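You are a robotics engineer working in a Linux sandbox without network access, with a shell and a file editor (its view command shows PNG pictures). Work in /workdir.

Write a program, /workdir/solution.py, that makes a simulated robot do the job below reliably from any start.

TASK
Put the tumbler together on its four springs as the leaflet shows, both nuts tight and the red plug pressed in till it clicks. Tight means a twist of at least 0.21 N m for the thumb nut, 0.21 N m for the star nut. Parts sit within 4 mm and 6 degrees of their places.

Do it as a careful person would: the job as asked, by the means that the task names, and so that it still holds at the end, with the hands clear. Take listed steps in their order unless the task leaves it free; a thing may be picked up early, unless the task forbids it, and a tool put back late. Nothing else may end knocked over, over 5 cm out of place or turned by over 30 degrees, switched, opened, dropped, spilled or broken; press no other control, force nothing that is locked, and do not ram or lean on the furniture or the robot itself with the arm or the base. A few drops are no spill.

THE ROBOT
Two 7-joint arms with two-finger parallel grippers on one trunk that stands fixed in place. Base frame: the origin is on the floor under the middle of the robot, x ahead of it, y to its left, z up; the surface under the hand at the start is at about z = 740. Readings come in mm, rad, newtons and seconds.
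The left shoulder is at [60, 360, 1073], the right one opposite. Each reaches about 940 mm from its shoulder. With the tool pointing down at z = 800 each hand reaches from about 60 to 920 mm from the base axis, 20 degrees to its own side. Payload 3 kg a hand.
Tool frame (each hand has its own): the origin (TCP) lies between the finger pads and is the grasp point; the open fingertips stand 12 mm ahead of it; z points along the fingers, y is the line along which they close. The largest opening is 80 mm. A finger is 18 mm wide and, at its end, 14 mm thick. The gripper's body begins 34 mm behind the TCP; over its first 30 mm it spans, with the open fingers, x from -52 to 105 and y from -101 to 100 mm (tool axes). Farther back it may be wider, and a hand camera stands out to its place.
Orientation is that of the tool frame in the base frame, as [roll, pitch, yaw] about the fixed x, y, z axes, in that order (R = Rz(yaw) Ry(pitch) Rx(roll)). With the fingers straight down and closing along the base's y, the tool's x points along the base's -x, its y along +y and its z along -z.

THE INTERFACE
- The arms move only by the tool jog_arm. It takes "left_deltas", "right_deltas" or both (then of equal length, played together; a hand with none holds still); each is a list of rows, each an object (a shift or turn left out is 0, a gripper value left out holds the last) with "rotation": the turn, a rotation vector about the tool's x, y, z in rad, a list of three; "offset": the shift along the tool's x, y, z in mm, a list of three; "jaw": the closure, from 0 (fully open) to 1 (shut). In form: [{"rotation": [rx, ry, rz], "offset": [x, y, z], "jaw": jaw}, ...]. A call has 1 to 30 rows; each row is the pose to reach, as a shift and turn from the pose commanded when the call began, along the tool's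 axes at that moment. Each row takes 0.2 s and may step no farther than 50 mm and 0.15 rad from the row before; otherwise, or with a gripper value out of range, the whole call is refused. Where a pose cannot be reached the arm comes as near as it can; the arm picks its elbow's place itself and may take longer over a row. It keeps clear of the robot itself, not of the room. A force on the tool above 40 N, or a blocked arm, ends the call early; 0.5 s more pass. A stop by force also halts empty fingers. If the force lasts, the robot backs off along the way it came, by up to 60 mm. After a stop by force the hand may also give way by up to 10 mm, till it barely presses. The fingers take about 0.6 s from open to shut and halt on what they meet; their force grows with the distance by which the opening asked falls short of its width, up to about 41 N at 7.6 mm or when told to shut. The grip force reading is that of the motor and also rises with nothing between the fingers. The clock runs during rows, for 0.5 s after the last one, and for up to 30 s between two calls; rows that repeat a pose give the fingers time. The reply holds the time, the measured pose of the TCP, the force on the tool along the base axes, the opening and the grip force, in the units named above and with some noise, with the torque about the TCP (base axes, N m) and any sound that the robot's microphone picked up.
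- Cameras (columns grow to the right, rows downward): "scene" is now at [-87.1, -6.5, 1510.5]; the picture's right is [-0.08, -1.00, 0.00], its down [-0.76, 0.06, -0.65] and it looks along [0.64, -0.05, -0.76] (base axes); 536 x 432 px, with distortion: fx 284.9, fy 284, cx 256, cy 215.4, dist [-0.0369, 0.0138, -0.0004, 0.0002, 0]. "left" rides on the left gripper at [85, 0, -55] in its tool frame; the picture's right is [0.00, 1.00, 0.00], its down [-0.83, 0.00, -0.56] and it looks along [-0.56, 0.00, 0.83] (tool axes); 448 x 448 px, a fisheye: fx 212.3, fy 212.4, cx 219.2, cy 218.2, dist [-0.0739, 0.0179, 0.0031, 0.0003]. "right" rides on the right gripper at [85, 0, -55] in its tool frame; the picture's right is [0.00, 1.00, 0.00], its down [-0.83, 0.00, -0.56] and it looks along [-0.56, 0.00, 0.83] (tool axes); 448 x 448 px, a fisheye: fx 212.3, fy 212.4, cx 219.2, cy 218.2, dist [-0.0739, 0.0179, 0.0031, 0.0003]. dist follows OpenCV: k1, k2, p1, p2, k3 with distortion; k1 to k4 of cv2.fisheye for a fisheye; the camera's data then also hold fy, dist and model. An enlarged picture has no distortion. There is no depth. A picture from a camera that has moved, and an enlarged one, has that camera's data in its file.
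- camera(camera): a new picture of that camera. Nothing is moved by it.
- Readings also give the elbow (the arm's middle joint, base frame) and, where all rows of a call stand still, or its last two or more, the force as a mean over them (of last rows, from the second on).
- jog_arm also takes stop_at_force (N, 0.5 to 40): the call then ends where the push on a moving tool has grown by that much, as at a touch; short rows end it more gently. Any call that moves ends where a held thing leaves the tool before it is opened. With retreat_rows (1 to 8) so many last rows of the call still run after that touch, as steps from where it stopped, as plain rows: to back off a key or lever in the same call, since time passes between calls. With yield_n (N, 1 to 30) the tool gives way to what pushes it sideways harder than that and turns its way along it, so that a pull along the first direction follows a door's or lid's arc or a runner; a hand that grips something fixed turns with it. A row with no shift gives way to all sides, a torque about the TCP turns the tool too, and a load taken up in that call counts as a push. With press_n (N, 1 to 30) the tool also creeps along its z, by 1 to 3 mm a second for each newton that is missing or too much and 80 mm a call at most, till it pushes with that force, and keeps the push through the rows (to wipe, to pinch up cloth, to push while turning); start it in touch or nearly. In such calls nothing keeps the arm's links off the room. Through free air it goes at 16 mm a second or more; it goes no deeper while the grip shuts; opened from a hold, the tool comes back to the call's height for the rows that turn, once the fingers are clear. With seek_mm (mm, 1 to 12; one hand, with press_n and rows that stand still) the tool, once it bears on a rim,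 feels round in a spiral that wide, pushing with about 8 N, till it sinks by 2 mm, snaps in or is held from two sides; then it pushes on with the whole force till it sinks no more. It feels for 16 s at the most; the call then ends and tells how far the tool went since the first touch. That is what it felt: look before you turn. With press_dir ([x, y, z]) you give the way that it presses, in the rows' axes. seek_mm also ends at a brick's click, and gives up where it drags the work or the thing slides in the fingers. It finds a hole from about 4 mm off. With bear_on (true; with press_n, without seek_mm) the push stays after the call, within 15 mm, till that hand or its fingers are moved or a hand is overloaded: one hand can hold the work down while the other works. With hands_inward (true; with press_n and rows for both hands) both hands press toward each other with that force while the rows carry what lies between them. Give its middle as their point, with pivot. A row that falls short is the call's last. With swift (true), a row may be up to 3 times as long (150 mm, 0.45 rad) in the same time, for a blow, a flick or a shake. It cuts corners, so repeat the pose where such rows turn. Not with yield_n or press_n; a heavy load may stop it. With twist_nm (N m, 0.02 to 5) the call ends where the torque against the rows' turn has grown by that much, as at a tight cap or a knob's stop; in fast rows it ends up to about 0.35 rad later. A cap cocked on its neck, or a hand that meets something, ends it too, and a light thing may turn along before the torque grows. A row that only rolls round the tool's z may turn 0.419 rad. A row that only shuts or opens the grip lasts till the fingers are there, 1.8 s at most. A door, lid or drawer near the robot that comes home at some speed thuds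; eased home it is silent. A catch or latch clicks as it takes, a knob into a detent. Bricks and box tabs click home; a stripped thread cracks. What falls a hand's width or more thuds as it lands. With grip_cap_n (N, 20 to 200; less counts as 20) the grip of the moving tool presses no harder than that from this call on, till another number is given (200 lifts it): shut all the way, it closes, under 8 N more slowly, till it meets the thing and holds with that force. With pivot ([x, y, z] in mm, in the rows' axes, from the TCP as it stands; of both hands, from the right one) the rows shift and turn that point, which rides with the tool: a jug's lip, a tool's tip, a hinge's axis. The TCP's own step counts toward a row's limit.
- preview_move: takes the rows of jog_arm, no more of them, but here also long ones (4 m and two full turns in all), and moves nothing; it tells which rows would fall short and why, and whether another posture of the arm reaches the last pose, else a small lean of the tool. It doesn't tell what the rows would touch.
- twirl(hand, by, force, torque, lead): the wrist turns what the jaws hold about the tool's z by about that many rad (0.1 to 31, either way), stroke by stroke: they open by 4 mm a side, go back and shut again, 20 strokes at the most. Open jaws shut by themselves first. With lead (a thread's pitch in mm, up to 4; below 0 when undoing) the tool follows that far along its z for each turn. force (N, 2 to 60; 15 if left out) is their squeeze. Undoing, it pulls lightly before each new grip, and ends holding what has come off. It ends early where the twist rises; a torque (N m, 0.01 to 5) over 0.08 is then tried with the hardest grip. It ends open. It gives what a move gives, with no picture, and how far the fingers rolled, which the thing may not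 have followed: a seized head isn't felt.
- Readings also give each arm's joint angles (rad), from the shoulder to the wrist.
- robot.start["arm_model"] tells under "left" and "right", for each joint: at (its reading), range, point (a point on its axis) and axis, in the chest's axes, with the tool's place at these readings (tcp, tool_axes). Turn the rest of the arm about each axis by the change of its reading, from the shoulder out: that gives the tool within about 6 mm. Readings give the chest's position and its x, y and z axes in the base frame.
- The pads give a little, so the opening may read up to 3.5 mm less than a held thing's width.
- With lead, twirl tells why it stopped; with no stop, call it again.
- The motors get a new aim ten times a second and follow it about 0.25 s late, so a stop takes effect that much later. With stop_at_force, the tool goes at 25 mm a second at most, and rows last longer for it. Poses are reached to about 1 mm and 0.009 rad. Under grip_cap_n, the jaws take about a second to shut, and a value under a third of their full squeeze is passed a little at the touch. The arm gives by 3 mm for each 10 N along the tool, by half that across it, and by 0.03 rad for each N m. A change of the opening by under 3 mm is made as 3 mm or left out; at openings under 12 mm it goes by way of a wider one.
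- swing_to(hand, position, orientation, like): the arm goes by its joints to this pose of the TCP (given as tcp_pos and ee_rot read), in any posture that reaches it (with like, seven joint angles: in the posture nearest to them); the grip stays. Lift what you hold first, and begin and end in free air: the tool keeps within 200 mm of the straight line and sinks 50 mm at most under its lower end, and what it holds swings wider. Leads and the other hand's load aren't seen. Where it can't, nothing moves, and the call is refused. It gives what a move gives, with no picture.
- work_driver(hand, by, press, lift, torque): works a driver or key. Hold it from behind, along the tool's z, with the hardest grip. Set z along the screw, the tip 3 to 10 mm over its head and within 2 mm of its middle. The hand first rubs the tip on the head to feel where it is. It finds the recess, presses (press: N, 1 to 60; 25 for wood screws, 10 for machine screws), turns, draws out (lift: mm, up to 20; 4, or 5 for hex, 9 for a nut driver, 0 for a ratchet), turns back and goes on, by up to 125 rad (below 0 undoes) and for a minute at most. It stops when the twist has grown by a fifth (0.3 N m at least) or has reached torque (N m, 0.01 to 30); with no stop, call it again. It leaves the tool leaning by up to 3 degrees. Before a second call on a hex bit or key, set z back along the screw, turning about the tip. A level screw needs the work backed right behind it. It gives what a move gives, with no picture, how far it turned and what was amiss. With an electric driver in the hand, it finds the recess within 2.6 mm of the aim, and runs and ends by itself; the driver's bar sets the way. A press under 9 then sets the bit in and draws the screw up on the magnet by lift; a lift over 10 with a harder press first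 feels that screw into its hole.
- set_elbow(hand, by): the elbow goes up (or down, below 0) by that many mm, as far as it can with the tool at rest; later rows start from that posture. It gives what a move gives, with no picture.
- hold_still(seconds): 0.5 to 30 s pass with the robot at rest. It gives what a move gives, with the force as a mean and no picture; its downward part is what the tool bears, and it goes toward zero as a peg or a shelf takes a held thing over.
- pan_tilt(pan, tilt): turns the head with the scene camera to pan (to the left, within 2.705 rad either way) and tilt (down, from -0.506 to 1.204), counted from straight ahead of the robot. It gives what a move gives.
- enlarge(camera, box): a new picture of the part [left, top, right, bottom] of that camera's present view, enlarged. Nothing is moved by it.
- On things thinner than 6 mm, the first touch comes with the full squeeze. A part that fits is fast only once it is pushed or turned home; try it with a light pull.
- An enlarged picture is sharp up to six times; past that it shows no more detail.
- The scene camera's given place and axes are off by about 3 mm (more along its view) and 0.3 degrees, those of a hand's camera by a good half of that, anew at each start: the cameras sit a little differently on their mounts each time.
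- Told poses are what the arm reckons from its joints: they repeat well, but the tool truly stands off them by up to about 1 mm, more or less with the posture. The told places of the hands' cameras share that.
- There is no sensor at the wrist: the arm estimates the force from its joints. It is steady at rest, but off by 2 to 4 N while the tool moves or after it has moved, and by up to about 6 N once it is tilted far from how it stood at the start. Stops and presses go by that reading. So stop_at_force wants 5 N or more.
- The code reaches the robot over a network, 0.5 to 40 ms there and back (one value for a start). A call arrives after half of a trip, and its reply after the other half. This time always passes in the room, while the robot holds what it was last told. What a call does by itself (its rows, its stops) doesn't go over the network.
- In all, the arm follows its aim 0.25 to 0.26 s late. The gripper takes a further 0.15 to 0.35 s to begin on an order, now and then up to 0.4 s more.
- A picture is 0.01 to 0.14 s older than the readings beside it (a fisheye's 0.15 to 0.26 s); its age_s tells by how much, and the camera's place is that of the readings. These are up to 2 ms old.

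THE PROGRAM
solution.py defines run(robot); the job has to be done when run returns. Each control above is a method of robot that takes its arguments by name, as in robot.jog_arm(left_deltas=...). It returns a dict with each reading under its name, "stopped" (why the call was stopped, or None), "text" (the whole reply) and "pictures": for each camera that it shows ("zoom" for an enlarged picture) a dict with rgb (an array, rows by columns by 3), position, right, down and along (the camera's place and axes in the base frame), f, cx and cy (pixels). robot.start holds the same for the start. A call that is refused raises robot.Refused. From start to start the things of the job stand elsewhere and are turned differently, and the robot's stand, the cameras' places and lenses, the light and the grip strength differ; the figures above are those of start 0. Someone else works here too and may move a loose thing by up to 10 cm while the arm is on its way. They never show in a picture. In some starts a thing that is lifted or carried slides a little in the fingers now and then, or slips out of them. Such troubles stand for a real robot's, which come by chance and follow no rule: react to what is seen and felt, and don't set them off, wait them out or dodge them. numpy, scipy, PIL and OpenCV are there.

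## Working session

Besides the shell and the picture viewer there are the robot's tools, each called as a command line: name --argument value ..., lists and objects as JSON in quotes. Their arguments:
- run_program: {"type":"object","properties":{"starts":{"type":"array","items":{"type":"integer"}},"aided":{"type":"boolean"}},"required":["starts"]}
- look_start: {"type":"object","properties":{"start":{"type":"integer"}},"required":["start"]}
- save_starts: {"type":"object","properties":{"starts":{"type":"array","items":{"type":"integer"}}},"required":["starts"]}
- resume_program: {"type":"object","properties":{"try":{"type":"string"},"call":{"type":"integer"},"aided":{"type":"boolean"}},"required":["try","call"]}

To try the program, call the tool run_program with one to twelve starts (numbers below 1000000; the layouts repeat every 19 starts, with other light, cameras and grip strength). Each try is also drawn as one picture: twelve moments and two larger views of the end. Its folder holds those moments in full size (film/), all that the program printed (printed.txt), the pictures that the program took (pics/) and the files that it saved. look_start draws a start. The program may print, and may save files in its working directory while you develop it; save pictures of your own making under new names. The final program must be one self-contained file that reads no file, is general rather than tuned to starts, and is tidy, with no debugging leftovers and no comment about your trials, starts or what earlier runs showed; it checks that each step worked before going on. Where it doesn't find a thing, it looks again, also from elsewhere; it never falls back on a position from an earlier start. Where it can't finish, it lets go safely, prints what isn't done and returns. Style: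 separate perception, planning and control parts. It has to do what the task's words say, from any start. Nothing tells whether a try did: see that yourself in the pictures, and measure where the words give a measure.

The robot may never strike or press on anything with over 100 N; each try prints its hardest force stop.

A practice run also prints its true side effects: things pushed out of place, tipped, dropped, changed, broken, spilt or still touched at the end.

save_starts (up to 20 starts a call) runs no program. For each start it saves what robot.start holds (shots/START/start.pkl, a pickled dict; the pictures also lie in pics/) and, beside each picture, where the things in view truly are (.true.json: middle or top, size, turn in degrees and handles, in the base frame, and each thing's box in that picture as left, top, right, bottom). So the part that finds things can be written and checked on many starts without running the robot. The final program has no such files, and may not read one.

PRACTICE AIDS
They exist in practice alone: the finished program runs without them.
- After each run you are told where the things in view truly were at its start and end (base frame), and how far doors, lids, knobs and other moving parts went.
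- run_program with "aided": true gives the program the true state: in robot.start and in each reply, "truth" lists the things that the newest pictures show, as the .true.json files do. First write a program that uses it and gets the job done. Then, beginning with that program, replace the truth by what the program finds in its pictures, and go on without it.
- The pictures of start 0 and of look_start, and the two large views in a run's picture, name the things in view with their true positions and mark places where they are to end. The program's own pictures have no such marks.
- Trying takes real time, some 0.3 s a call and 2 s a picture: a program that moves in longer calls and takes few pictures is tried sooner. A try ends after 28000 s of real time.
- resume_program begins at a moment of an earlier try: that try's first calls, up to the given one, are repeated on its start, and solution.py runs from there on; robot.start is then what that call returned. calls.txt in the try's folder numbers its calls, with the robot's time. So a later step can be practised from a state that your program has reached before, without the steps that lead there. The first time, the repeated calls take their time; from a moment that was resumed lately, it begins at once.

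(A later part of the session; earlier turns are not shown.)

run_program --starts '[104,110,113,115,116,117,118,119,120,121,122,123]'

```text
start 104: the program ran to its end; ended at 1398 s after 730 calls; force stops 0; side effects: none; picture: runs/041_start104/film.png
truly, at the start (base frame, mm): tumbler base middle [590.0, -75.0, 776.0], turned -90.0 degrees; coil spring middle [720.0, -76.0, 755.0], turned -61.0 degrees; coil spring middle [705.0, -20.0, 755.0], turned 106.0 degrees; coil spring middle [489.0, -130.0, 755.0], turned 156.0 degrees; coil spring middle [708.0, -271.0, 755.0], turned -16.0 degrees; shaker plate middle [707.0, 104.0, 796.0], turned -85.0 degrees; tumbler bowl middle [479.0, 130.0, 770.0], turned 154.0 degrees; clamp washer middle [744.0, -215.0, 744.0], turned -96.0 degrees; tumbler lid middle [375.0, -257.0, 751.0], turned -106.0 degrees; rubber washer middle [556.0, -243.0, 744.0], turned -83.0 degrees; thumb nut middle [615.0, -256.0, 747.0], turned 10.0 degrees; star nut middle [801.0, -423.0, 749.0], turned -6.0 degrees; filler plug middle [759.0, -359.0, 749.0], turned 178.0 degrees; copper fan pendant middle [505.0, 275.0, 770.0], turned -90.0 degrees; black fan pendant middle [541.0, 275.0, 770.0], turned -90.0 degrees; gold fan pendant middle [577.0, 275.0, 770.0], turned -90.0 degrees
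truly, at the end (base frame, mm): tumbler base middle [590.0, -75.0, 776.0], turned -90.0 degrees; coil spring middle [620.0, -46.0, 815.0], turned 20.0 degrees; shaker plate middle [590.0, -74.0, 877.0], turned -2.0 degrees; tumbler bowl middle [590.0, -74.0, 865.0], turned 74.0 degrees; tumbler lid middle [590.0, -74.0, 901.0], turned -87.0 degrees; rubber washer middle [591.0, -74.0, 917.0], turned -91.0 degrees; star nut middle [590.0, -74.0, 930.0], turned 4.0 degrees; filler plug middle [592.0, -114.0, 902.0], turned -165.0 degrees; cloth middle [596.0, -517.0, 756.0], its own corners [[549.0, -610.0, 752.0], [600.0, -599.0, 755.0], [592.0, -410.0, 741.0], [530.0, -503.0, 741.0]], 28% lying open; rack foot middle [605.0, 480.0, 859.0], turned -90.0 degrees; hook bar middle [497.0, 480.0, 748.0], turned -90.0 degrees; leaflet middle [819.0, -670.0, 873.0], turned -90.0 degrees; hook bar middle [711.0, 480.0, 748.0], turned -90.0 degrees; hook bar middle [774.0, 480.0, 748.0], turned -90.0 degrees; gold fan pendant middle [577.0, 275.0, 770.0], turned -90.0 degrees; black fan pendant middle [541.0, 275.0, 770.0], turned -90.0 degrees
While trying to fit the star nut: the right hand met something: stopped in row 7 (right hand): the arm was blocked (forearm on something outside); the commanded pose is now the measured one.
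While trying to fit the star nut: the right hand met something: stopped in row 1 (right hand): the arm was blocked (forearm on something outside); the commanded pose is now the measured one.
The tumbler is put together.
calls 730 real 2750 fitted 12

start 110: the program ran to its end; ended at 1855 s after 989 calls; force stops 0; side effects: none; picture: runs/041_start110/film.png
truly, at the start (base frame, mm): tumbler base middle [580.0, -130.0, 776.0], turned -87.0 degrees; coil spring middle [713.0, -157.0, 755.0], turned 40.0 degrees; coil spring middle [588.0, -29.0, 755.0], turned -2.0 degrees; coil spring middle [693.0, -261.0, 755.0], turned 34.0 degrees; coil spring middle [756.0, -121.0, 755.0], turned -25.0 degrees; shaker plate middle [715.0, 40.0, 796.0], turned -94.0 degrees; tumbler bowl middle [464.0, 73.0, 770.0], turned -74.0 degrees; clamp washer middle [837.0, -428.0, 744.0], turned -129.0 degrees; tumbler lid middle [575.0, -331.0, 751.0], turned -98.0 degrees; rubber washer middle [433.0, -167.0, 744.0], turned 51.0 degrees; thumb nut middle [704.0, -309.0, 747.0], turned -4.0 degrees; star nut middle [739.0, -378.0, 749.0], turned 114.0 degrees; filler plug middle [728.0, -73.0, 749.0], turned -147.0 degrees; black fan pendant middle [541.0, 225.0, 770.0], turned -90.0 degrees; gold fan pendant middle [577.0, 225.0, 770.0], turned -90.0 degrees; copper fan pendant middle [505.0, 225.0, 770.0], turned -90.0 degrees
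truly, at the end (base frame, mm): tumbler base middle [580.0, -130.0, 776.0], turned -87.0 degrees; coil spring middle [609.0, -99.0, 815.0], turned -9.0 degrees; shaker plate middle [580.0, -130.0, 877.0], turned 3.0 degrees; tumbler bowl middle [581.0, -130.0, 865.0], turned -130.0 degrees; tumbler lid middle [581.0, -130.0, 901.0], turned -86.0 degrees; rubber washer middle [581.0, -130.0, 917.0], turned -177.0 degrees; thumb nut middle [580.0, -130.0, 886.0], turned 0.0 degrees; star nut middle [580.0, -130.0, 930.0], turned 100.0 degrees; filler plug middle [583.0, -170.0, 902.0], turned -157.0 degrees; cloth middle [596.0, -567.0, 756.0], its own corners [[549.0, -660.0, 752.0], [600.0, -649.0, 755.0], [592.0, -460.0, 741.0], [530.0, -553.0, 741.0]], 28% lying open; rack foot middle [605.0, 430.0, 859.0], turned -90.0 degrees; hook bar middle [497.0, 430.0, 748.0], turned -90.0 degrees; hook bar middle [711.0, 430.0, 748.0], turned -90.0 degrees; leaflet middle [819.0, -720.0, 873.0], turned -90.0 degrees; hook bar middle [774.0, 430.0, 748.0], turned -90.0 degrees; leaflet middle [897.0, 430.0, 873.0], turned -90.0 degrees
While trying to fit the spring: the spring slipped out of the fingers.
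While trying to fit the clamp washer: the fingers missed the clamp washer.
While trying to fit the clamp washer: no hand can get at the clamp washer.
While trying to fit the clamp washer: no hand can get at the clamp washer.
While trying to fit the clamp washer: the clamp washer is not where it was seen.
While trying to fit the clamp washer: no hand can get at the clamp washer.
The tumbler is put together.
calls 989 real 3451 fitted 12

start 113: the program ran to its end; ended at 1293 s after 640 calls; force stops 0; side effects: none; picture: runs/041_start113/film.png
truly, at the start (base frame, mm): tumbler base middle [591.0, 45.0, 776.0], turned 158.0 degrees; coil spring middle [685.0, -88.0, 755.0], turned 49.0 degrees; coil spring middle [727.0, -97.0, 755.0], turned 91.0 degrees; coil spring middle [748.0, -15.0, 755.0], turned 138.0 degrees; coil spring middle [565.0, 221.0, 755.0], turned 162.0 degrees; shaker plate middle [680.0, 254.0, 796.0], turned -79.0 degrees; tumbler bowl middle [457.0, 270.0, 770.0], turned 3.0 degrees; clamp washer middle [369.0, -12.0, 744.0], turned -166.0 degrees; tumbler lid middle [519.0, -147.0, 751.0], turned -2.0 degrees; rubber washer middle [639.0, -141.0, 744.0], turned -9.0 degrees; thumb nut middle [461.0, -3.0, 747.0], turned 19.0 degrees; star nut middle [753.0, -202.0, 749.0], turned 13.0 degrees; filler plug middle [415.0, 120.0, 749.0], turned 53.0 degrees; black fan pendant middle [541.0, 425.0, 770.0], turned -90.0 degrees; copper fan pendant middle [505.0, 425.0, 770.0], turned -90.0 degrees; gold fan pendant middle [577.0, 425.0, 770.0], turned -90.0 degrees
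truly, at the end (base frame, mm): tumbler base middle [591.0, 45.0, 776.0], turned 157.0 degrees; coil spring middle [606.0, 6.0, 815.0], turned -137.0 degrees; coil spring middle [630.0, 60.0, 815.0], turned 88.0 degrees; coil spring middle [576.0, 84.0, 815.0], turned 130.0 degrees; coil spring middle [552.0, 29.0, 815.0], turned -82.0 degrees; shaker plate middle [591.0, 44.0, 877.0], turned 65.0 degrees; tumbler bowl middle [591.0, 45.0, 865.0], turned -96.0 degrees; clamp washer middle [591.0, 45.0, 874.0], turned -73.0 degrees; tumbler lid middle [591.0, 45.0, 901.0], turned 157.0 degrees; rubber washer middle [591.0, 44.0, 917.0], turned 22.0 degrees; thumb nut middle [591.0, 44.0, 886.0], turned 127.0 degrees; star nut middle [591.0, 44.0, 930.0], turned -157.0 degrees; filler plug middle [555.0, 60.0, 902.0], turned -39.0 degrees; rack foot middle [605.0, 630.0, 859.0], turned -90.0 degrees; gold fan pendant middle [577.0, 425.0, 770.0], turned -90.0 degrees; black fan pendant middle [541.0, 425.0, 770.0], turned -90.0 degrees
The tumbler is put together.
calls 640 real 2513 fitted 12

start 115: the program ran to its end; ended at 1470 s after 760 calls; force stops 0; side effects: none; picture: runs/041_start115/film.png
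truly, at the start (base frame, mm): tumbler base middle [629.0, -15.0, 776.0], turned 5.0 degrees; coil spring middle [701.0, -129.0, 755.0], turned -19.0 degrees; coil spring middle [753.0, -59.0, 755.0], turned -151.0 degrees; coil spring middle [753.0, 9.0, 755.0], turned -33.0 degrees; coil spring middle [724.0, -299.0, 755.0], turned -88.0 degrees; shaker plate middle [711.0, 166.0, 796.0], turned -98.0 degrees; tumbler bowl middle [389.0, 43.0, 770.0], turned 99.0 degrees; clamp washer middle [600.0, -140.0, 744.0], turned 7.0 degrees; tumbler lid middle [452.0, -211.0, 751.0], turned 55.0 degrees; rubber washer middle [896.0, -277.0, 744.0], turned -27.0 degrees; thumb nut middle [724.0, -188.0, 747.0], turned -67.0 degrees; star nut middle [634.0, -248.0, 749.0], turned 50.0 degrees; filler plug middle [366.0, -79.0, 749.0], turned -21.0 degrees; copper fan pendant middle [613.0, 325.0, 770.0], turned -90.0 degrees; gold fan pendant middle [577.0, 325.0, 770.0], turned -90.0 degrees; black fan pendant middle [649.0, 325.0, 770.0], turned -90.0 degrees
truly, at the end (base frame, mm): tumbler base middle [629.0, -15.0, 776.0], turned 5.0 degrees; coil spring middle [597.0, 12.0, 815.0], turned -30.0 degrees; coil spring middle [602.0, -47.0, 815.0], turned -151.0 degrees; coil spring middle [661.0, -42.0, 815.0], turned 27.0 degrees; coil spring middle [656.0, 17.0, 815.0], turned -19.0 degrees; shaker plate middle [629.0, -15.0, 877.0], turned 6.0 degrees; tumbler bowl middle [630.0, -15.0, 865.0], turned 64.0 degrees; clamp washer middle [629.0, -15.0, 874.0], turned -108.0 degrees; tumbler lid middle [630.0, -15.0, 901.0], turned 5.0 degrees; rubber washer middle [629.0, -15.0, 917.0], turned 164.0 degrees; thumb nut middle [629.0, -15.0, 886.0], turned -97.0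 degrees; star nut middle [629.0, -15.0, 930.0], turned -19.0 degrees; filler plug middle [670.0, -11.0, 902.0], turned 113.0 degrees; rack foot middle [605.0, 530.0, 859.0], turned -90.0 degrees; hook bar middle [497.0, 530.0, 748.0], turned -90.0 degrees; cloth middle [596.0, -467.0, 756.0], its own corners [[549.0, -560.0, 752.0], [600.0, -549.0, 755.0], [592.0, -360.0, 741.0], [530.0, -453.0, 741.0]], 28% lying open
While trying to fit the spring: the spring slipped out of the fingers.
The tumbler is put together.
calls 760 real 3016 fitted 12

start 116: the program ran to its end; ended at 1754 s after 939 calls; force stops 0; side effects: none; picture: runs/041_start116/film.png
truly, at the start (base frame, mm): tumbler base middle [734.0, 64.0, 776.0], turned -78.0 degrees; coil spring middle [532.0, 112.0, 755.0], turned -140.0 degrees; coil spring middle [780.0, -67.0, 755.0], turned 85.0 degrees; coil spring middle [854.0, 81.0, 755.0], turned -39.0 degrees; coil spring middle [616.0, 103.0, 755.0], turned -2.0 degrees; shaker plate middle [792.0, 300.0, 796.0], turned 87.0 degrees; tumbler bowl middle [616.0, 263.0, 770.0], turned -35.0 degrees; clamp washer middle [528.0, -96.0, 744.0], turned 93.0 degrees; tumbler lid middle [655.0, -115.0, 751.0], turned -90.0 degrees; rubber washer middle [823.0, -183.0, 744.0], turned 13.0 degrees; thumb nut middle [832.0, -69.0, 747.0], turned -102.0 degrees; star nut middle [770.0, -248.0, 749.0], turned 49.0 degrees; filler plug middle [474.0, 129.0, 749.0], turned 171.0 degrees; cloth middle [696.0, -367.0, 756.0], its own corners [[649.0, -460.0, 752.0], [700.0, -449.0, 755.0], [692.0, -260.0, 741.0], [630.0, -353.0, 741.0]], 28% lying open; copper fan pendant middle [605.0, 425.0, 770.0], turned -90.0 degrees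; black fan pendant middle [641.0, 425.0, 770.0], turned -90.0 degrees
truly, at the end (base frame, mm): tumbler base middle [734.0, 64.0, 776.0], turned -78.0 degrees; coil spring middle [769.0, 40.0, 815.0], turned 123.0 degrees; coil spring middle [699.0, 87.0, 815.0], turned 54.0 degrees; coil spring middle [710.0, 29.0, 815.0], turned -147.0 degrees; coil spring middle [757.0, 98.0, 815.0], turned -123.0 degrees; shaker plate middle [734.0, 64.0, 877.0], turned 102.0 degrees; tumbler bowl middle [734.0, 64.0, 865.0], turned -84.0 degrees; clamp washer middle [734.0, 64.0, 874.0], turned 30.0 degrees; tumbler lid middle [734.0, 63.0, 901.0], turned -78.0 degrees; rubber washer middle [734.0, 63.0, 917.0], turned 26.0 degrees; thumb nut middle [734.0, 64.0, 886.0], turned -160.0 degrees; star nut middle [734.0, 64.0, 930.0], turned 14.0 degrees; filler plug middle [743.0, 24.0, 902.0], turned -119.0 degrees; hook bar middle [597.0, 630.0, 748.0], turned -90.0 degrees; copper fan pendant middle [605.0, 425.0, 770.0], turned -90.0 degrees; black fan pendant middle [641.0, 425.0, 770.0], turned -90.0 degrees
While trying to fit the spring: the spring slipped out of the fingers.
The tumbler is put together.
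calls 939 real 3185 fitted 12

start 117: the program ran to its end; ended at 1688 s after 900 calls; force stops 0; side effects: none; picture: runs/041_start117/film.png
truly, at the start (base frame, mm): tumbler base middle [690.0, 25.0, 776.0], turned -90.0 degrees; coil spring middle [554.0, 99.0, 755.0], turned -77.0 degrees; coil spring middle [842.0, -135.0, 755.0], turned 112.0 degrees; coil spring middle [765.0, -336.0, 755.0], turned -118.0 degrees; coil spring middle [854.0, 78.0, 755.0], turned -30.0 degrees; shaker plate middle [802.0, 195.0, 796.0], turned -86.0 degrees; tumbler bowl middle [602.0, 237.0, 770.0], turned -171.0 degrees; clamp washer middle [788.0, -87.0, 744.0], turned 164.0 degrees; tumbler lid middle [638.0, -151.0, 751.0], turned -81.0 degrees; rubber washer middle [834.0, -182.0, 744.0], turned 152.0 degrees; thumb nut middle [837.0, 25.0, 747.0], turned 168.0 degrees; star nut middle [765.0, -214.0, 749.0], turned -149.0 degrees; filler plug middle [449.0, -81.0, 749.0], turned -44.0 degrees; copper fan pendant middle [605.0, 375.0, 770.0], turned -90.0 degrees; black fan pendant middle [641.0, 375.0, 770.0], turned -90.0 degrees; gold fan pendant middle [677.0, 375.0, 770.0], turned -90.0 degrees
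truly, at the end (base frame, mm): tumbler base middle [690.0, 25.0, 776.0], turned -90.0 degrees; shaker plate middle [690.0, 25.0, 877.0], turned 180.0 degrees; tumbler bowl middle [690.0, 25.0, 865.0], turned 77.0 degrees; clamp washer middle [691.0, 25.0, 874.0], turned -79.0 degrees; tumbler lid middle [690.0, 24.0, 901.0], turned -89.0 degrees; rubber washer middle [690.0, 24.0, 917.0], turned -158.0 degrees; thumb nut middle [690.0, 25.0, 886.0], turned 159.0 degrees; star nut middle [690.0, 25.0, 930.0], turned 165.0 degrees; filler plug middle [690.0, -16.0, 902.0], turned 106.0 degrees; hook bar middle [597.0, 580.0, 748.0], turned -90.0 degrees; rack foot middle [705.0, 580.0, 859.0], turned -90.0 degrees; copper fan pendant middle [605.0, 375.0, 770.0], turned -90.0 degrees; black fan pendant middle [641.0, 375.0, 770.0], turned -90.0 degrees; gold fan pendant middle [677.0, 375.0, 770.0], turned -90.0 degrees; cloth middle [696.0, -417.0, 756.0], its own corners [[649.0, -510.0, 752.0], [700.0, -499.0, 755.0], [692.0, -310.0, 741.0], [630.0, -403.0, 741.0]], 28% lying open; copper fan pendant middle [713.0, 375.0, 770.0], turned -90.0 degrees
While trying to fit the plate: the plate slipped out of the fingers.
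While trying to fit the bowl: the bowl slipped out of the fingers.
The tumbler is put together.
calls 900 real 3151 fitted 12

start 118: the program ran to its end; ended at 1345 s after 693 calls; force stops 0; side effects: none; picture: runs/041_start118/film.png
truly, at the start (base frame, mm): tumbler base middle [612.0, -7.0, 776.0], turned 87.0 degrees; coil spring middle [434.0, -60.0, 755.0], turned 134.0 degrees; coil spring middle [535.0, -120.0, 755.0], turned 90.0 degrees; coil spring middle [662.0, -119.0, 755.0], turned -47.0 degrees; coil spring middle [762.0, -32.0, 755.0], turned -88.0 degrees; shaker plate middle [715.0, 153.0, 796.0], turned -87.0 degrees; tumbler bowl middle [491.0, 181.0, 770.0], turned -16.0 degrees; clamp washer middle [716.0, -170.0, 744.0], turned -143.0 degrees; tumbler lid middle [581.0, -248.0, 751.0], turned -175.0 degrees; rubber washer middle [801.0, -339.0, 744.0], turned -13.0 degrees; thumb nut middle [698.0, -292.0, 747.0], turned -81.0 degrees; star nut middle [847.0, -279.0, 749.0], turned 154.0 degrees; filler plug middle [381.0, -30.0, 749.0], turned 80.0 degrees; black fan pendant middle [649.0, 325.0, 770.0], turned -90.0 degrees; gold fan pendant middle [685.0, 325.0, 770.0], turned -90.0 degrees; copper fan pendant middle [613.0, 325.0, 770.0], turned -90.0 degrees
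truly, at the end (base frame, mm): tumbler base middle [554.0, -8.0, 776.0], turned 90.0 degrees; coil spring middle [525.0, 22.0, 815.0], turned 179.0 degrees; coil spring middle [583.0, -39.0, 815.0], turned -97.0 degrees; coil spring middle [523.0, -37.0, 815.0], turned 110.0 degrees; coil spring middle [584.0, 21.0, 815.0], turned -115.0 degrees; shaker plate middle [553.0, -8.0, 877.0], turned -91.0 degrees; tumbler bowl middle [554.0, -9.0, 865.0], turned -144.0 degrees; clamp washer middle [554.0, -9.0, 874.0], turned 45.0 degrees; tumbler lid middle [554.0, -8.0, 901.0], turned 89.0 degrees; rubber washer middle [554.0, -8.0, 917.0], turned -3.0 degrees; thumb nut middle [553.0, -8.0, 886.0], turned -163.0 degrees; star nut middle [553.0, -8.0, 930.0], turned -20.0 degrees; filler plug middle [555.0, 32.0, 902.0], turned 40.0 degrees; rack foot middle [605.0, 530.0, 859.0], turned -90.0 degrees; hook bar middle [497.0, 530.0, 748.0], turned -90.0 degrees; cloth middle [596.0, -467.0, 756.0], its own corners [[550.0, -560.0, 752.0], [600.0, -549.0, 755.0], [592.0, -360.0, 741.0], [530.0, -453.0, 741.0]], 28% lying open
The tumbler is put together.
calls 693 real 2744 fitted 12

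start 119: the program ran to its end; ended at 1410 s after 729 calls; force stops 0; side effects: none; picture: runs/041_start119/film.png
truly, at the start (base frame, mm): tumbler base middle [679.0, 74.0, 776.0], turned -91.0 degrees; coil spring middle [846.0, 16.0, 755.0], turned -83.0 degrees; coil spring middle [462.0, 177.0, 755.0], turned -179.0 degrees; coil spring middle [488.0, 57.0, 755.0], turned 16.0 degrees; coil spring middle [793.0, 49.0, 755.0], turned -154.0 degrees; shaker plate middle [800.0, 228.0, 796.0], turned -87.0 degrees; tumbler bowl middle [655.0, 265.0, 770.0], turned -90.0 degrees; clamp washer middle [568.0, -11.0, 744.0], turned 150.0 degrees; tumbler lid middle [598.0, -132.0, 751.0], turned -89.0 degrees; rubber washer middle [751.0, -185.0, 744.0], turned -165.0 degrees; thumb nut middle [551.0, 97.0, 747.0], turned -125.0 degrees; star nut middle [792.0, -264.0, 749.0], turned 179.0 degrees; filler plug middle [799.0, -59.0, 749.0], turned -141.0 degrees; cloth middle [696.0, -367.0, 756.0], its own corners [[649.0, -460.0, 752.0], [700.0, -449.0, 755.0], [692.0, -260.0, 741.0], [630.0, -353.0, 741.0]], 28% lying open; copper fan pendant middle [605.0, 425.0, 770.0], turned -90.0 degrees; black fan pendant middle [641.0, 425.0, 770.0], turned -90.0 degrees
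truly, at the end (base frame, mm): tumbler base middle [679.0, 74.0, 776.0], turned -91.0 degrees; coil spring middle [649.0, 44.0, 815.0], turned 156.0 degrees; coil spring middle [708.0, 44.0, 815.0], turned 65.0 degrees; coil spring middle [710.0, 103.0, 815.0], turned 21.0 degrees; coil spring middle [650.0, 104.0, 815.0], turned -180.0 degrees; shaker plate middle [679.0, 74.0, 877.0], turned 179.0 degrees; tumbler bowl middle [678.0, 75.0, 865.0], turned 177.0 degrees; clamp washer middle [679.0, 74.0, 874.0], turned -73.0 degrees; tumbler lid middle [679.0, 74.0, 901.0], turned -90.0 degrees; rubber washer middle [679.0, 75.0, 917.0], turned 24.0 degrees; thumb nut middle [679.0, 74.0, 886.0], turned 53.0 degrees; star nut middle [679.0, 74.0, 930.0], turned -165.0 degrees; filler plug middle [680.0, 34.0, 902.0], turned -19.0 degrees; copper fan pendant middle [605.0, 425.0, 770.0], turned -90.0 degrees; hook bar middle [597.0, 630.0, 748.0], turned -90.0 degrees; black fan pendant middle [641.0, 425.0, 770.0], turned -90.0 degrees
The tumbler is put together.
calls 729 real 2806 fitted 12

start 120: the program ran to its end; ended at 1382 s after 698 calls; force stops 0; side effects: none; picture: runs/041_start120/film.png
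truly, at the start (base frame, mm): tumbler base middle [576.0, 53.0, 776.0], turned -88.0 degrees; coil spring middle [447.0, 153.0, 755.0], turned 148.0 degrees; coil spring middle [441.0, -68.0, 755.0], turned 80.0 degrees; coil spring middle [695.0, -288.0, 755.0], turned 97.0 degrees; coil spring middle [729.0, -135.0, 755.0], turned -142.0 degrees; shaker plate middle [703.0, 262.0, 796.0], turned -99.0 degrees; tumbler bowl middle [464.0, 279.0, 770.0], turned 119.0 degrees; clamp washer middle [379.0, 94.0, 744.0], turned -80.0 degrees; tumbler lid middle [572.0, -122.0, 751.0], turned -84.0 degrees; rubber washer middle [718.0, -187.0, 744.0], turned 156.0 degrees; thumb nut middle [759.0, -76.0, 747.0], turned 103.0 degrees; star nut middle [797.0, -243.0, 749.0], turned 9.0 degrees; filler plug middle [450.0, 93.0, 749.0], turned 109.0 degrees; cloth middle [596.0, -367.0, 756.0], its own corners [[550.0, -460.0, 752.0], [600.0, -449.0, 755.0], [592.0, -260.0, 741.0], [530.0, -353.0, 741.0]], 28% lying open; copper fan pendant middle [505.0, 425.0, 770.0], turned -90.0 degrees; black fan pendant middle [541.0, 425.0, 770.0], turned -90.0 degrees
truly, at the end (base frame, mm): tumbler base middle [576.0, 53.0, 776.0], turned -89.0 degrees; coil spring middle [607.0, 24.0, 815.0], turned 23.0 degrees; coil spring middle [606.0, 83.0, 815.0], turned -129.0 degrees; coil spring middle [547.0, 83.0, 815.0], turned 134.0 degrees; coil spring middle [548.0, 23.0, 815.0], turned 121.0 degrees; shaker plate middle [577.0, 54.0, 877.0], turned 180.0 degrees; tumbler bowl middle [577.0, 54.0, 865.0], turned 28.0 degrees; clamp washer middle [577.0, 54.0, 874.0], turned -81.0 degrees; tumbler lid middle [577.0, 53.0, 901.0], turned -87.0 degrees; rubber washer middle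 [577.0, 53.0, 917.0], turned 28.0 degrees; thumb nut middle [577.0, 54.0, 886.0], turned 28.0 degrees; star nut middle [577.0, 54.0, 930.0], turned -32.0 degrees; filler plug middle [578.0, 13.0, 902.0], turned 42.0 degrees; rack foot middle [605.0, 630.0, 859.0], turned -90.0 degrees; gold fan pendant middle [577.0, 425.0, 770.0], turned -90.0 degrees; black fan pendant middle [541.0, 425.0, 770.0], turned -90.0 degrees
While trying to fit the plate: the plate slipped out of the fingers.
The tumbler is put together.
calls 698 real 2676 fitted 12

start 121: the program ran to its end; ended at 1414 s after 734 calls; force stops 0; side effects: none; picture: runs/041_start121/film.png
truly, at the start (base frame, mm): tumbler base middle [555.0, 89.0, 776.0], turned -101.0 degrees; coil spring middle [672.0, 89.0, 755.0], turned -107.0 degrees; coil spring middle [393.0, 82.0, 755.0], turned 55.0 degrees; coil spring middle [765.0, -176.0, 755.0], turned 142.0 degrees; coil spring middle [730.0, 98.0, 755.0], turned -161.0 degrees; shaker plate middle [716.0, 285.0, 796.0], turned 80.0 degrees; tumbler bowl middle [519.0, 284.0, 770.0], turned -69.0 degrees; clamp washer middle [560.0, -187.0, 744.0], turned 16.0 degrees; tumbler lid middle [436.0, -101.0, 751.0], turned 76.0 degrees; rubber washer middle [654.0, -84.0, 744.0], turned 156.0 degrees; thumb nut middle [694.0, 31.0, 747.0], turned 89.0 degrees; star nut middle [727.0, -87.0, 749.0], turned -71.0 degrees; filler plug middle [656.0, -30.0, 749.0], turned -148.0 degrees; cloth middle [596.0, -367.0, 756.0], its own corners [[549.0, -460.0, 752.0], [600.0, -449.0, 755.0], [592.0, -260.0, 741.0], [530.0, -353.0, 741.0]], 28% lying open; copper fan pendant middle [505.0, 425.0, 770.0], turned -90.0 degrees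; black fan pendant middle [541.0, 425.0, 770.0], turned -90.0 degrees
truly, at the end (base frame, mm): tumbler base middle [555.0, 89.0, 776.0], turned -102.0 degrees; coil spring middle [519.0, 66.0, 815.0], turned 37.0 degrees; coil spring middle [577.0, 54.0, 815.0], turned -62.0 degrees; coil spring middle [590.0, 111.0, 815.0], turned 32.0 degrees; coil spring middle [533.0, 124.0, 815.0], turned -146.0 degrees; shaker plate middle [555.0, 89.0, 877.0], turned -14.0 degrees; tumbler bowl middle [556.0, 89.0, 865.0], turned -160.0 degrees; clamp washer middle [555.0, 89.0, 874.0], turned -123.0 degrees; tumbler lid middle [555.0, 89.0, 901.0], turned -102.0 degrees; rubber washer middle [556.0, 89.0, 917.0], turned -29.0 degrees; thumb nut middle [555.0, 89.0, 886.0], turned 78.0 degrees; star nut middle [555.0, 89.0, 930.0], turned -124.0 degrees; filler plug middle [547.0, 50.0, 902.0], turned -60.0 degrees; rack foot middle [605.0, 630.0, 859.0], turned -90.0 degrees; black fan pendant middle [541.0, 425.0, 770.0], turned -90.0 degrees; gold fan pendant middle [577.0, 425.0, 770.0], turned -90.0 degrees
The tumbler is put together.
calls 734 real 2931 fitted 12

start 122: the program ran to its end; ended at 1489 s after 772 calls; force stops 1, the hardest at 40 N; side effects: none; picture: runs/041_start122/film.png
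truly, at the start (base frame, mm): tumbler base middle [590.0, 25.0, 776.0], turned -90.0 degrees; coil spring middle [600.0, -210.0, 755.0], turned 87.0 degrees; coil spring middle [395.0, -11.0, 755.0], turned -139.0 degrees; coil spring middle [761.0, 11.0, 755.0], turned -133.0 degrees; coil spring middle [460.0, -11.0, 755.0], turned 38.0 degrees; shaker plate middle [725.0, 200.0, 796.0], turned -90.0 degrees; tumbler bowl middle [566.0, 218.0, 770.0], turned -82.0 degrees; clamp washer middle [706.0, -21.0, 744.0], turned 149.0 degrees; tumbler lid middle [483.0, -184.0, 751.0], turned -96.0 degrees; rubber washer middle [458.0, 83.0, 744.0], turned 57.0 degrees; thumb nut middle [742.0, -155.0, 747.0], turned 66.0 degrees; star nut middle [765.0, 100.0, 749.0], turned 172.0 degrees; filler plug middle [374.0, 33.0, 749.0], turned 1.0 degrees; copper fan pendant middle [505.0, 375.0, 770.0], turned -90.0 degrees; black fan pendant middle [541.0, 375.0, 770.0], turned -90.0 degrees; gold fan pendant middle [577.0, 375.0, 770.0], turned -90.0 degrees
truly, at the end (base frame, mm): tumbler base middle [590.0, 25.0, 776.0], turned -90.0 degrees; coil spring middle [561.0, 55.0, 815.0], turned -24.0 degrees; coil spring middle [619.0, -5.0, 815.0], turned 111.0 degrees; coil spring middle [560.0, -5.0, 815.0], turned -127.0 degrees; coil spring middle [620.0, 55.0, 815.0], turned 67.0 degrees; shaker plate middle [590.0, 25.0, 877.0], turned -179.0 degrees; tumbler bowl middle [591.0, 24.0, 865.0], turned -170.0 degrees; clamp washer middle [591.0, 24.0, 874.0], turned 99.0 degrees; tumbler lid middle [590.0, 25.0, 901.0], turned -89.0 degrees; rubber washer middle [590.0, 24.0, 917.0], turned -91.0 degrees; thumb nut middle [590.0, 25.0, 886.0], turned 19.0 degrees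; star nut middle [590.0, 25.0, 930.0], turned 116.0 degrees; filler plug middle [591.0, -15.0, 902.0], turned 102.0 degrees; rack foot middle [605.0, 580.0, 859.0], turned -90.0 degrees; hook bar middle [497.0, 580.0, 748.0], turned -90.0 degrees; leaflet middle [819.0, -570.0, 873.0], turned -90.0 degrees
While trying to fit the spring: the fingers missed the spring.
The tumbler is put together.
calls 772 real 2920 fitted 12

start 123: the program ran to its end; ended at 1254 s after 700 calls; force stops 1, the hardest at 40 N; side effects: tumbler knob is still touched; tumbler lid is still touched; picture: runs/041_start123/film.png
truly, at the start (base frame, mm): tumbler base middle [590.0, -75.0, 776.0], turned -90.0 degrees; coil spring middle [720.0, -76.0, 755.0], turned -61.0 degrees; coil spring middle [705.0, -20.0, 755.0], turned 106.0 degrees; coil spring middle [489.0, -130.0, 755.0], turned 156.0 degrees; coil spring middle [708.0, -271.0, 755.0], turned -16.0 degrees; shaker plate middle [707.0, 104.0, 796.0], turned -85.0 degrees; tumbler bowl middle [479.0, 131.0, 770.0], turned 154.0 degrees; clamp washer middle [745.0, -215.0, 744.0], turned -96.0 degrees; tumbler lid middle [375.0, -257.0, 751.0], turned -106.0 degrees; rubber washer middle [556.0, -243.0, 744.0], turned -83.0 degrees; thumb nut middle [615.0, -256.0, 747.0], turned 10.0 degrees; star nut middle [801.0, -423.0, 749.0], turned -6.0 degrees; filler plug middle [759.0, -359.0, 749.0], turned 178.0 degrees; cloth middle [596.0, -517.0, 756.0], its own corners [[550.0, -610.0, 752.0], [600.0, -599.0, 755.0], [592.0, -410.0, 741.0], [530.0, -503.0, 741.0]], 28% lying open; black fan pendant middle [541.0, 275.0, 770.0], turned -90.0 degrees; copper fan pendant middle [505.0, 275.0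, 770.0], turned -90.0 degrees
truly, at the end (base frame, mm): tumbler base middle [590.0, -75.0, 776.0], turned -90.0 degrees; coil spring middle [620.0, -45.0, 815.0], turned 20.0 degrees; shaker plate middle [591.0, -73.0, 877.0], turned 0.0 degrees; tumbler bowl middle [591.0, -74.0, 865.0], turned 37.0 degrees; clamp washer middle [591.0, -73.0, 874.0], turned -106.0 degrees; tumbler lid middle [591.0, -72.0, 902.0], turned -79.0 degrees; rubber washer middle [590.0, -73.0, 917.0], turned -88.0 degrees; thumb nut middle [591.0, -73.0, 886.0], turned -54.0 degrees; star nut middle [725.0, -305.0, 782.0], turned -1.0 degrees; filler plug middle [759.0, -359.0, 749.0], turned 178.0 degrees; cloth middle [596.0, -517.0, 756.0], its own corners [[550.0, -610.0, 752.0], [600.0, -599.0, 755.0], [592.0, -410.0, 741.0], [530.0, -503.0, 741.0]], 28% lying open; leaflet middle [894.0, -75.0, 873.0], turned -90.0 degrees; rack foot middle [605.0, 480.0, 859.0], turned -90.0 degrees; hook bar middle [497.0, 480.0, 748.0], turned -90.0 degrees; leaflet middle [819.0, -670.0, 873.0], turned -90.0 degrees; hook bar middle [711.0, 480.0, 748.0], turned -90.0 degrees
While trying to fit the spring: the fingers missed the spring.
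While trying to fit the bowl: the bowl slipped out of the fingers.
While trying to fit the star nut: the right hand met something: stopped in row 11 (right hand): the arm was blocked (forearm on something outside); the commanded pose is now the measured one.
While trying to fit the star nut: the right hand met something: stopped in row 1 (right hand): the arm was blocked (forearm on something outside); the commanded pose is now the measured one.
While trying to fit the star nut: the right hand met something: stopped in row 1 (right hand): the arm was blocked (forearm on something outside); the commanded pose is now the measured one.
While trying to fit the star nut: the right hand met something: stopped in row 1 (right hand): the arm was blocked (forearm on something outside); the commanded pose is now the measured one.
While trying to fit the star nut: the right hand met something: stopped in row 1 (right hand): the arm was blocked (forearm on something outside); the commanded pose is now the measured one.
While trying to fit the star nut: the right hand met something: stopped in row 1 (right hand): the arm was blocked (forearm on something outside); the commanded pose is now the measured one.
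While trying to fit the star nut: the right hand met something: stopped in row 1 (right hand): the arm was blocked (forearm on something outside); the commanded pose is now the measured one.
While trying to fit the star nut: the right hand met something: stopped in row 1 (right hand): the arm was blocked (forearm on something outside); the commanded pose is now the measured one.
Stopped: could not fit the star nut. Not fitted: star nut, plug.
The hands could not be cleared: the right hand met something: stopped in row 1 (right hand): the arm was blocked (forearm on something outside); the commanded pose is now the measured one.
calls 699 real 2222 fitted 10
```

```bash
cd /workdir; n=$(grep -n "blocked" runs/041_start123/log.txt | head -1 | cut -d: -f1); sed -n "$((n-45)),$((n+8))p" runs/041_start123/log.txt | cut -c1-210
```

```text
#625   . send<look_down_on<aim_at r t=1164 [555.1, -242.5, 995.4] [-3.14  0.    2.19] q [ 1.11 -0.03 -0.87  1.21] F [0.2, -1.0, 1.9] sw -0.03 Tz -0.06 gap 20.1 
#626   . send<look_down_on<aim_at r t=1166 [603.6, -155.2, 995.5] [-3.14  0.    1.75] q [ 1.17  0.27 -0.85  1.58] F [0.0, -0.1, 3.0] sw 0.22 Tz 0.02 gap 20.1 
#628 FIT ROD_EDGES aim_at<over_rod<fit_on_rod [589.54 -74.64 821.     0.     0.    -1.57] d [0.   0.12 0.   0.   0.   0.  ] s=0.41 
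#628 >> insert right    real 1985
#629   . send<insert<fit_on_rod r t=1168 [589.5, -73.6, 995.5] [-3.14  0.    1.84] q [ 1.21  0.32 -0.76  1.62] F [0.9, -1.6, 3.5] sw 0.25 Tz 0.11 gap 20.1 
#630   . send<insert<fit_on_rod r t=1169 [589.3, -74.7, 977.4] [-3.14  0.    1.84] q [ 1.19  0.35 -0.75  1.6 ] F [0.5, -0.8, 3.4] sw 0.26 Tz 0.1 gap 20.1 
#631   . settle<insert<fit_on_rod r t=1170 [587.5, -76.3, 964.1] [3.14 0.   1.84] q [ 1.19  0.36 -0.74  1.59] F [0.1, 0.0, 3.3] sw 0.26 Tz 0.08 gap 20.1 
#632   . settle<insert<fit_on_rod r t=1171 [589.4, -74.0, 954.1] [-3.14  0.    1.84] q [ 1.18  0.39 -0.72  1.58] F [-0.1, 0.6, 3.1] sw 0.28 Tz 0.03 gap 20.1 
#633   . settle<insert<fit_on_rod r t=1172 [586.9, -76.4, 963.6] [-3.14  0.    1.84] q [ 1.18  0.36 -0.73  1.59] F [-0.4, -0.3, 1.6] sw 0.26 Tz -0.12 gap 20.1 
#634   . settle<insert<fit_on_rod r t=1173 [589.6, -74.4, 953.9] [-3.14  0.    1.84] q [ 1.2   0.4  -0.75  1.57] F [0.3, -0.6, 1.7] sw 0.3 Tz -0.04 gap 20.1 
#635   . lower<insert<fit_on_rod r t=1176 [589.5, -74.2, 930.5] [-3.14  0.    1.84] q [ 1.18  0.43 -0.72  1.54] F [0.0, 1.2, 2.5] sw 0.31 Tz 0.24 gap 21.4 stopped in row 13 (right hand): TOUCH
#636   . lower<insert<fit_on_rod r t=1177 [589.7, -74.1, 930.2] [-3.14  0.    1.84] q [ 1.18  0.43 -0.72  1.54] F [0.6, -0.3, 3.7] sw 0.31 Tz 0.24 gap 21.4 stopped in row 2 (right hand): TOUCH
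#637   . open<let_go<fit_on_rod r t=1178 [589.7, -74.1, 930.2] [-3.14  0.    1.84] q [ 1.18  0.43 -0.72  1.54] F [0.6, -0.4, 3.9] sw 0.31 Tz 0.25 gap 33.7 
#638   . let_go<fit_on_rod<fit_next r t=1179 [589.4, -74.7, 1030.2] [-3.14  0.    1.84] q [ 1.23  0.27 -0.79  1.64] F [0.1, -0.4, 2.5] sw 0.22 Tz 0.06 gap 33.7 
#640 FIT RUBBER_WASHER sits<fit_next<retry [589.69 -74.22 913.     0.     0.    -1.57] d [0.15 0.42 0.   0.   0.   0.  ] s=0.60 
#640 STATE 
#640 >> fit_next real 2019
#641   . send<look_down_on<inspect r t=1188 [827.5, -342.9, 1030.7] [-3.14  0.   -1.92] q [ 0.21  0.84 -0.35 -1.3 ] F [-0.7, 0.0, 2.8] sw 0.3 Tz 0.09 gap 33.7 
#642   . send<look_down_on<inspect r t=1188 [828.1, -345.6, 1030.0] [ 3.14  0.   -1.92] q [ 0.2   0.85 -0.35 -1.3 ] F [1.0, 0.6, 1.5] sw 0.32 Tz 0.14 gap 33.7 
#643   . send<look_down_on<inspect r t=1190 [827.3, -345.3, 895.0] [ 3.14  0.   -1.92] q [ 0.24  0.95 -0.36 -1.34] F [0.2, -0.5, 3.4] sw 0.33 Tz 0.14 gap 33.7 
#645 FIT STAR_NUT inspect<fetch<fit_next [ 800.44 -422.08  740.5     0.      0.     -0.1 ] d [1.16 0.4  0.   0.   0.   0.38] s=0.57 
#645 TINT star nut 0.30
#645 >> shift ('star nut', array([ 800.44, -422.08,  740.5 ,    0.  ,    0.  ,   -0.1 ])) real 2038
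#645 >> pick right ('star nut', array([ 800.44, -422.08,  740.5 ,    0.  ,    0.  ,   -0.1 ])) real 2040
#646   . open<pick<shift r t=1194 [827.4, -345.2, 895.4] [ 3.14  0.   -1.92] q [ 0.24  0.95 -0.36 -1.34] F [0.3, -0.7, 2.7] sw 0.33 Tz 0.15 gap 45.6 
#647   . send<pick<shift r t=1195 [827.2, -345.8, 996.0] [ 3.14  0.   -1.92] q [ 0.22  0.85 -0.36 -1.32] F [0.2, 0.0, 1.4] sw 0.31 Tz -0.04 gap 45.6 
#648   . send<pick<shift r t=1200 [799.0, -416.5, 995.9] [3.14 0.49 1.92] q [ 0.78  0.93 -1.08  1.02] F [0.3, -0.7, 2.9] sw 0.83 Tz -0.04 gap 45.6 
#649   . send<pick<shift r t=1202 [798.0, -418.3, 860.0] [3.14 0.49 1.92] q [ 0.71  1.09 -0.93  1.06] F [-0.7, -1.6, 3.6] sw 0.85 Tz 0.05 gap 45.6 
#651 FIT STAR_NUT pick<shift<fetch [ 799.5  -420.15  740.5     0.      0.     -0.1 ] d [-0.94  1.93  0.    0.    0.    0.  ] s=0.50 
#652   . lower<pick<shift r t=1208 [798.8, -417.6, 774.4] [3.14 0.49 1.92] q [ 0.65  1.24 -0.86  1.09] F [-1.3, -1.2, 4.0] sw 0.89 Tz 0.04 gap 45.6 
#653   . settle<pick<shift r t=1208 [796.0, -419.9, 774.2] [3.14 0.49 1.92] q [ 0.65  1.23 -0.85  1.09] F [-1.1, 0.3, 3.6] sw 0.88 Tz 0.02 gap 45.6 
#654   . settle<pick<shift r t=1210 [798.4, -417.7, 763.9] [3.14 0.49 1.92] q [ 0.64  1.25 -0.85  1.1 ] F [-0.4, -1.0, 3.9] sw 0.89 Tz 0.1 gap 45.6 
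#655   . settle<pick<shift r t=1210 [796.1, -418.9, 773.7] [3.14 0.49 1.92] q [ 0.65  1.23 -0.85  1.09] F [0.4, -0.7, 3.6] sw 0.88 Tz -0.07 gap 45.6 
#656   . settle<pick<shift r t=1211 [798.4, -418.1, 764.2] [3.14 0.49 1.92] q [ 0.64  1.25 -0.84  1.1 ] F [-0.3, -1.0, 3.4] sw 0.88 Tz 0.03 gap 45.6 
#657   . settle<pick<shift r t=1212 [796.6, -419.2, 773.8] [3.14 0.49 1.92] q [ 0.65  1.23 -0.85  1.09] F [0.4, 0.6, 2.8] sw 0.88 Tz -0.14 gap 45.6 
#658   . settle<pick<shift r t=1213 [798.4, -417.2, 764.3] [3.14 0.49 1.92] q [ 0.64  1.25 -0.84  1.1 ] F [-0.8, 0.4, 4.9] sw 0.88 Tz 0.0 gap 45.6 
#659   . lower<pick<shift r t=1214 [798.5, -417.3, 760.6] [3.14 0.49 1.92] q [ 0.64  1.26 -0.84  1.11] F [-1.0, 0.9, 4.2] sw 0.88 Tz 0.03 gap 45.6 
#660   . squeeze<pick<shift r t=1215 [798.3, -417.2, 760.6] [-3.14  0.49  1.92] q [ 0.64  1.26 -0.84  1.11] F [-0.1, -1.8, 3.1] sw 0.88 Tz 0.01 gap 30.9 
#661   . pick<shift<fetch r t=1216 [798.9, -416.6, 785.4] [-3.14  0.49  1.92] q [ 0.65  1.21 -0.86  1.09] F [-1.5, 0.5, 3.5] sw 0.87 Tz 0.02 gap 30.9 
#661 >> put_aside right real 2075
#662   . send<put_aside<shift r t=1218 [799.5, -417.0, 944.0] [-3.14  0.49  1.92] q [ 0.75  0.98 -1.01  1.04] F [-0.6, 0.1, 3.3] sw 0.83 Tz -0.12 gap 30.9 
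#663   . send<put_aside<shift r t=1220 [718.3, -295.3, 943.6] [-3.13  0.49  2.02] q [ 1.16  0.85 -1.12  1.11] F [-0.2, 0.4, 3.8] sw 0.78 Tz 0.2 gap 30.9 
#664   . straighten<send<put_aside r t=1222 [717.9, -295.6, 1090.3] [-3.13  0.49  2.02] q [ 1.26  0.7  -1.33  1.09] F [0.3, -0.4, 3.7] sw 0.74 Tz -0.28 gap 30.9 
#665   . swing<straighten<send r t=1223 [718.1, -295.6, 1090.7] [-3.13  0.49  2.02] q [ 0.94  0.38 -0.84  1.39] F [0.1, -1.0, 2.8] sw 0.28 Tz -0.09 gap 30.9 right hand out of reach, approached as far as the arm
#665 SHORT right hand out of reach, approached as far as the arm can: row 1
#666   . send<put_aside<shift r t=1226 [722.7, -298.4, 798.0] [3.13 0.49 2.  ] q [ 0.74  0.85 -0.62  1.51] F [-0.6, -0.4, 2.9] sw 0.46 Tz -0.02 gap 30.9 the right forearm leant on something, up to 44 N | hardes
#666 MISHAP put_aside the right hand met something: stopped in row 11 (right hand): the arm was blocked (forearm on something outside); the commanded pose is now the measured one
#666 MISHAP shift the right hand met something: stopped in row 11 (right hand): the arm was blocked (forearm on something outside); the commanded pose is now the measured one
#666 MISHAP fit_next the right hand met something: stopped in row 11 (right hand): the arm was blocked (forearm on something outside); the commanded pose is now the measured one
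#666 >> put_aside right real 2100
#667   . send<put_aside<empty_hands r t=1227 [722.8, -298.7, 799.3] [3.14 0.49 2.  ] q [ 0.74  0.85 -0.63  1.51] F [-0.6, -0.2, 2.3] sw 0.46 Tz -0.14 gap 30.9 the right forearm leant on something, up to 10 N | 
#668   . send<put_aside<empty_hands r t=1228 [722.7, -298.9, 800.3] [3.14 0.49 2.  ] q [ 0.74  0.85 -0.63  1.51] F [-0.7, -0.7, 2.7] sw 0.46 Tz -0.19 gap 30.9 hardest press of base, trunk or arm so far: 42 N
#669   . send<put_aside<empty_hands r t=1229 [716.9, -295.3, 800.9] [-3.14  0.49  2.01] q [ 0.75  0.84 -0.63  1.5 ] F [-1.0, -0.9, 3.3] sw 0.45 Tz -0.15 gap 30.9 hardest press of base, trunk or arm so far: 42 N
#670   . send<put_aside<empty_hands r t=1230 [721.3, -299.1, 796.0] [3.13 0.49 2.  ] q [ 0.74  0.85 -0.62  1.51] F [-1.8, 0.8, 3.0] sw 0.46 Tz -0.02 gap 30.9 the right forearm leant on something, up to 43 N | h
```

```bash
cd /workdir; for s in 122 123; do echo == $s; grep -n "stopped" runs/041_start$s/log.txt | grep -v "TOUCH\|blocked\|left the tool\|twirl" | cut -c1-330; done; grep -h "stopped" runs/04[01]_*/log.txt runs/03[6-9]_*/log.txt | grep -v "TOUCH\|left the tool\|twirl" | sed 's/.*\. \([a-z_<]*\) .*stopped in row [0-9]*/\1/' | cut -c1-150 | sort | uniq -c
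```

```text
== 122
663:#593   . squeeze<pick<fetch l t=1108 [458.5, 83.6, 754.8] [ 3.14 -0.    2.18] q [ 0.4   0.5   0.16 -0.13] F [-0.3, 0.9, 3.2] sw 0.12 Tz 0.03 gap 20.1 stopped in row 1 (left hand): the force on the tool passed its limit at 40 N (the readings are from after the stop); the commanded pose is now the measured one
== 123
27:#32   . lower<measure_base<retry r t=57 [592.2, -73.3, 812.4] [-3.14  0.    0.  ] q [ 0.21  0.58  0.28 -2.46] F [-0.8, -0.1, 2.5] sw -0.18 Tz 0.18 gap 0.0 stopped in row 10 (right hand): the force on the tool passed its limit at 40 N (the readings are from after the stop); the commanded pose is now the measured one
      1  (left hand): the force on the tool passed its limit at 40 N (the readings are from after the stop); the commanded pose is now the measured one
      8  (right hand): the arm was blocked (forearm on something outside); the commanded pose is now the measured one
      1  (right hand): the force on the tool passed its limit at 40 N (the readings are from after the stop); the commanded pose is now the measured one
      1 #514 MISHAP fit_next the right hand met something: stopped in row 7 (right hand): the arm was blocked (forearm on something outside); the commanded po
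      1 #514 MISHAP put_aside the right hand met something: stopped in row 7 (right hand): the arm was blocked (forearm on something outside); the commanded p
      1 #514 MISHAP shift the right hand met something: stopped in row 7 (right hand): the arm was blocked (forearm on something outside); the commanded pose 
      1 #520 MISHAP put_aside the right hand met something: stopped in row 1 (right hand): the arm was blocked (forearm on something outside); the commanded p
      1 #666 MISHAP fit_next the right hand met something: stopped in row 11 (right hand): the arm was blocked (forearm on something outside); the commanded p
      1 #666 MISHAP put_aside the right hand met something: stopped in row 11 (right hand): the arm was blocked (forearm on something outside); the commanded 
      1 #666 MISHAP shift the right hand met something: stopped in row 11 (right hand): the arm was blocked (forearm on something outside); the commanded pose
      1 #670 MISHAP put_aside the right hand met something: stopped in row 1 (right hand): the arm was blocked (forearm on something outside); the commanded p
      1 #674 MISHAP put_aside the right hand met something: stopped in row 1 (right hand): the arm was blocked (forearm on something outside); the commanded p
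      1 #678 MISHAP put_aside the right hand met something: stopped in row 1 (right hand): the arm was blocked (forearm on something outside); the commanded p
      1 #682 MISHAP put_aside the right hand met something: stopped in row 1 (right hand): the arm was blocked (forearm on something outside); the commanded p
      1 #686 MISHAP put_aside the right hand met something: stopped in row 1 (right hand): the arm was blocked (forearm on something outside); the commanded p
      1 #689 MISHAP put_aside the right hand met something: stopped in row 1 (right hand): the arm was blocked (forearm on something outside); the commanded p
      1 #694 MISHAP put_aside the right hand met something: stopped in row 1 (right hand): the arm was blocked (forearm on something outside); the commanded p
      1 #699 MISHAP put_aside the right hand met something: stopped in row 1 (right hand): the arm was blocked (forearm on something outside); the commanded p
      1 lower<put_aside<empty_hands (right hand): the arm was blocked (forearm on something outside); the commanded pose is now the measured one
      2 send<put_aside<empty_hands (right hand): the arm was blocked (forearm on something outside); the commanded pose is now the measured one
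      1 send<put_aside<shift (right hand): the arm was blocked (forearm on something outside); the commanded pose is now the measured one
```

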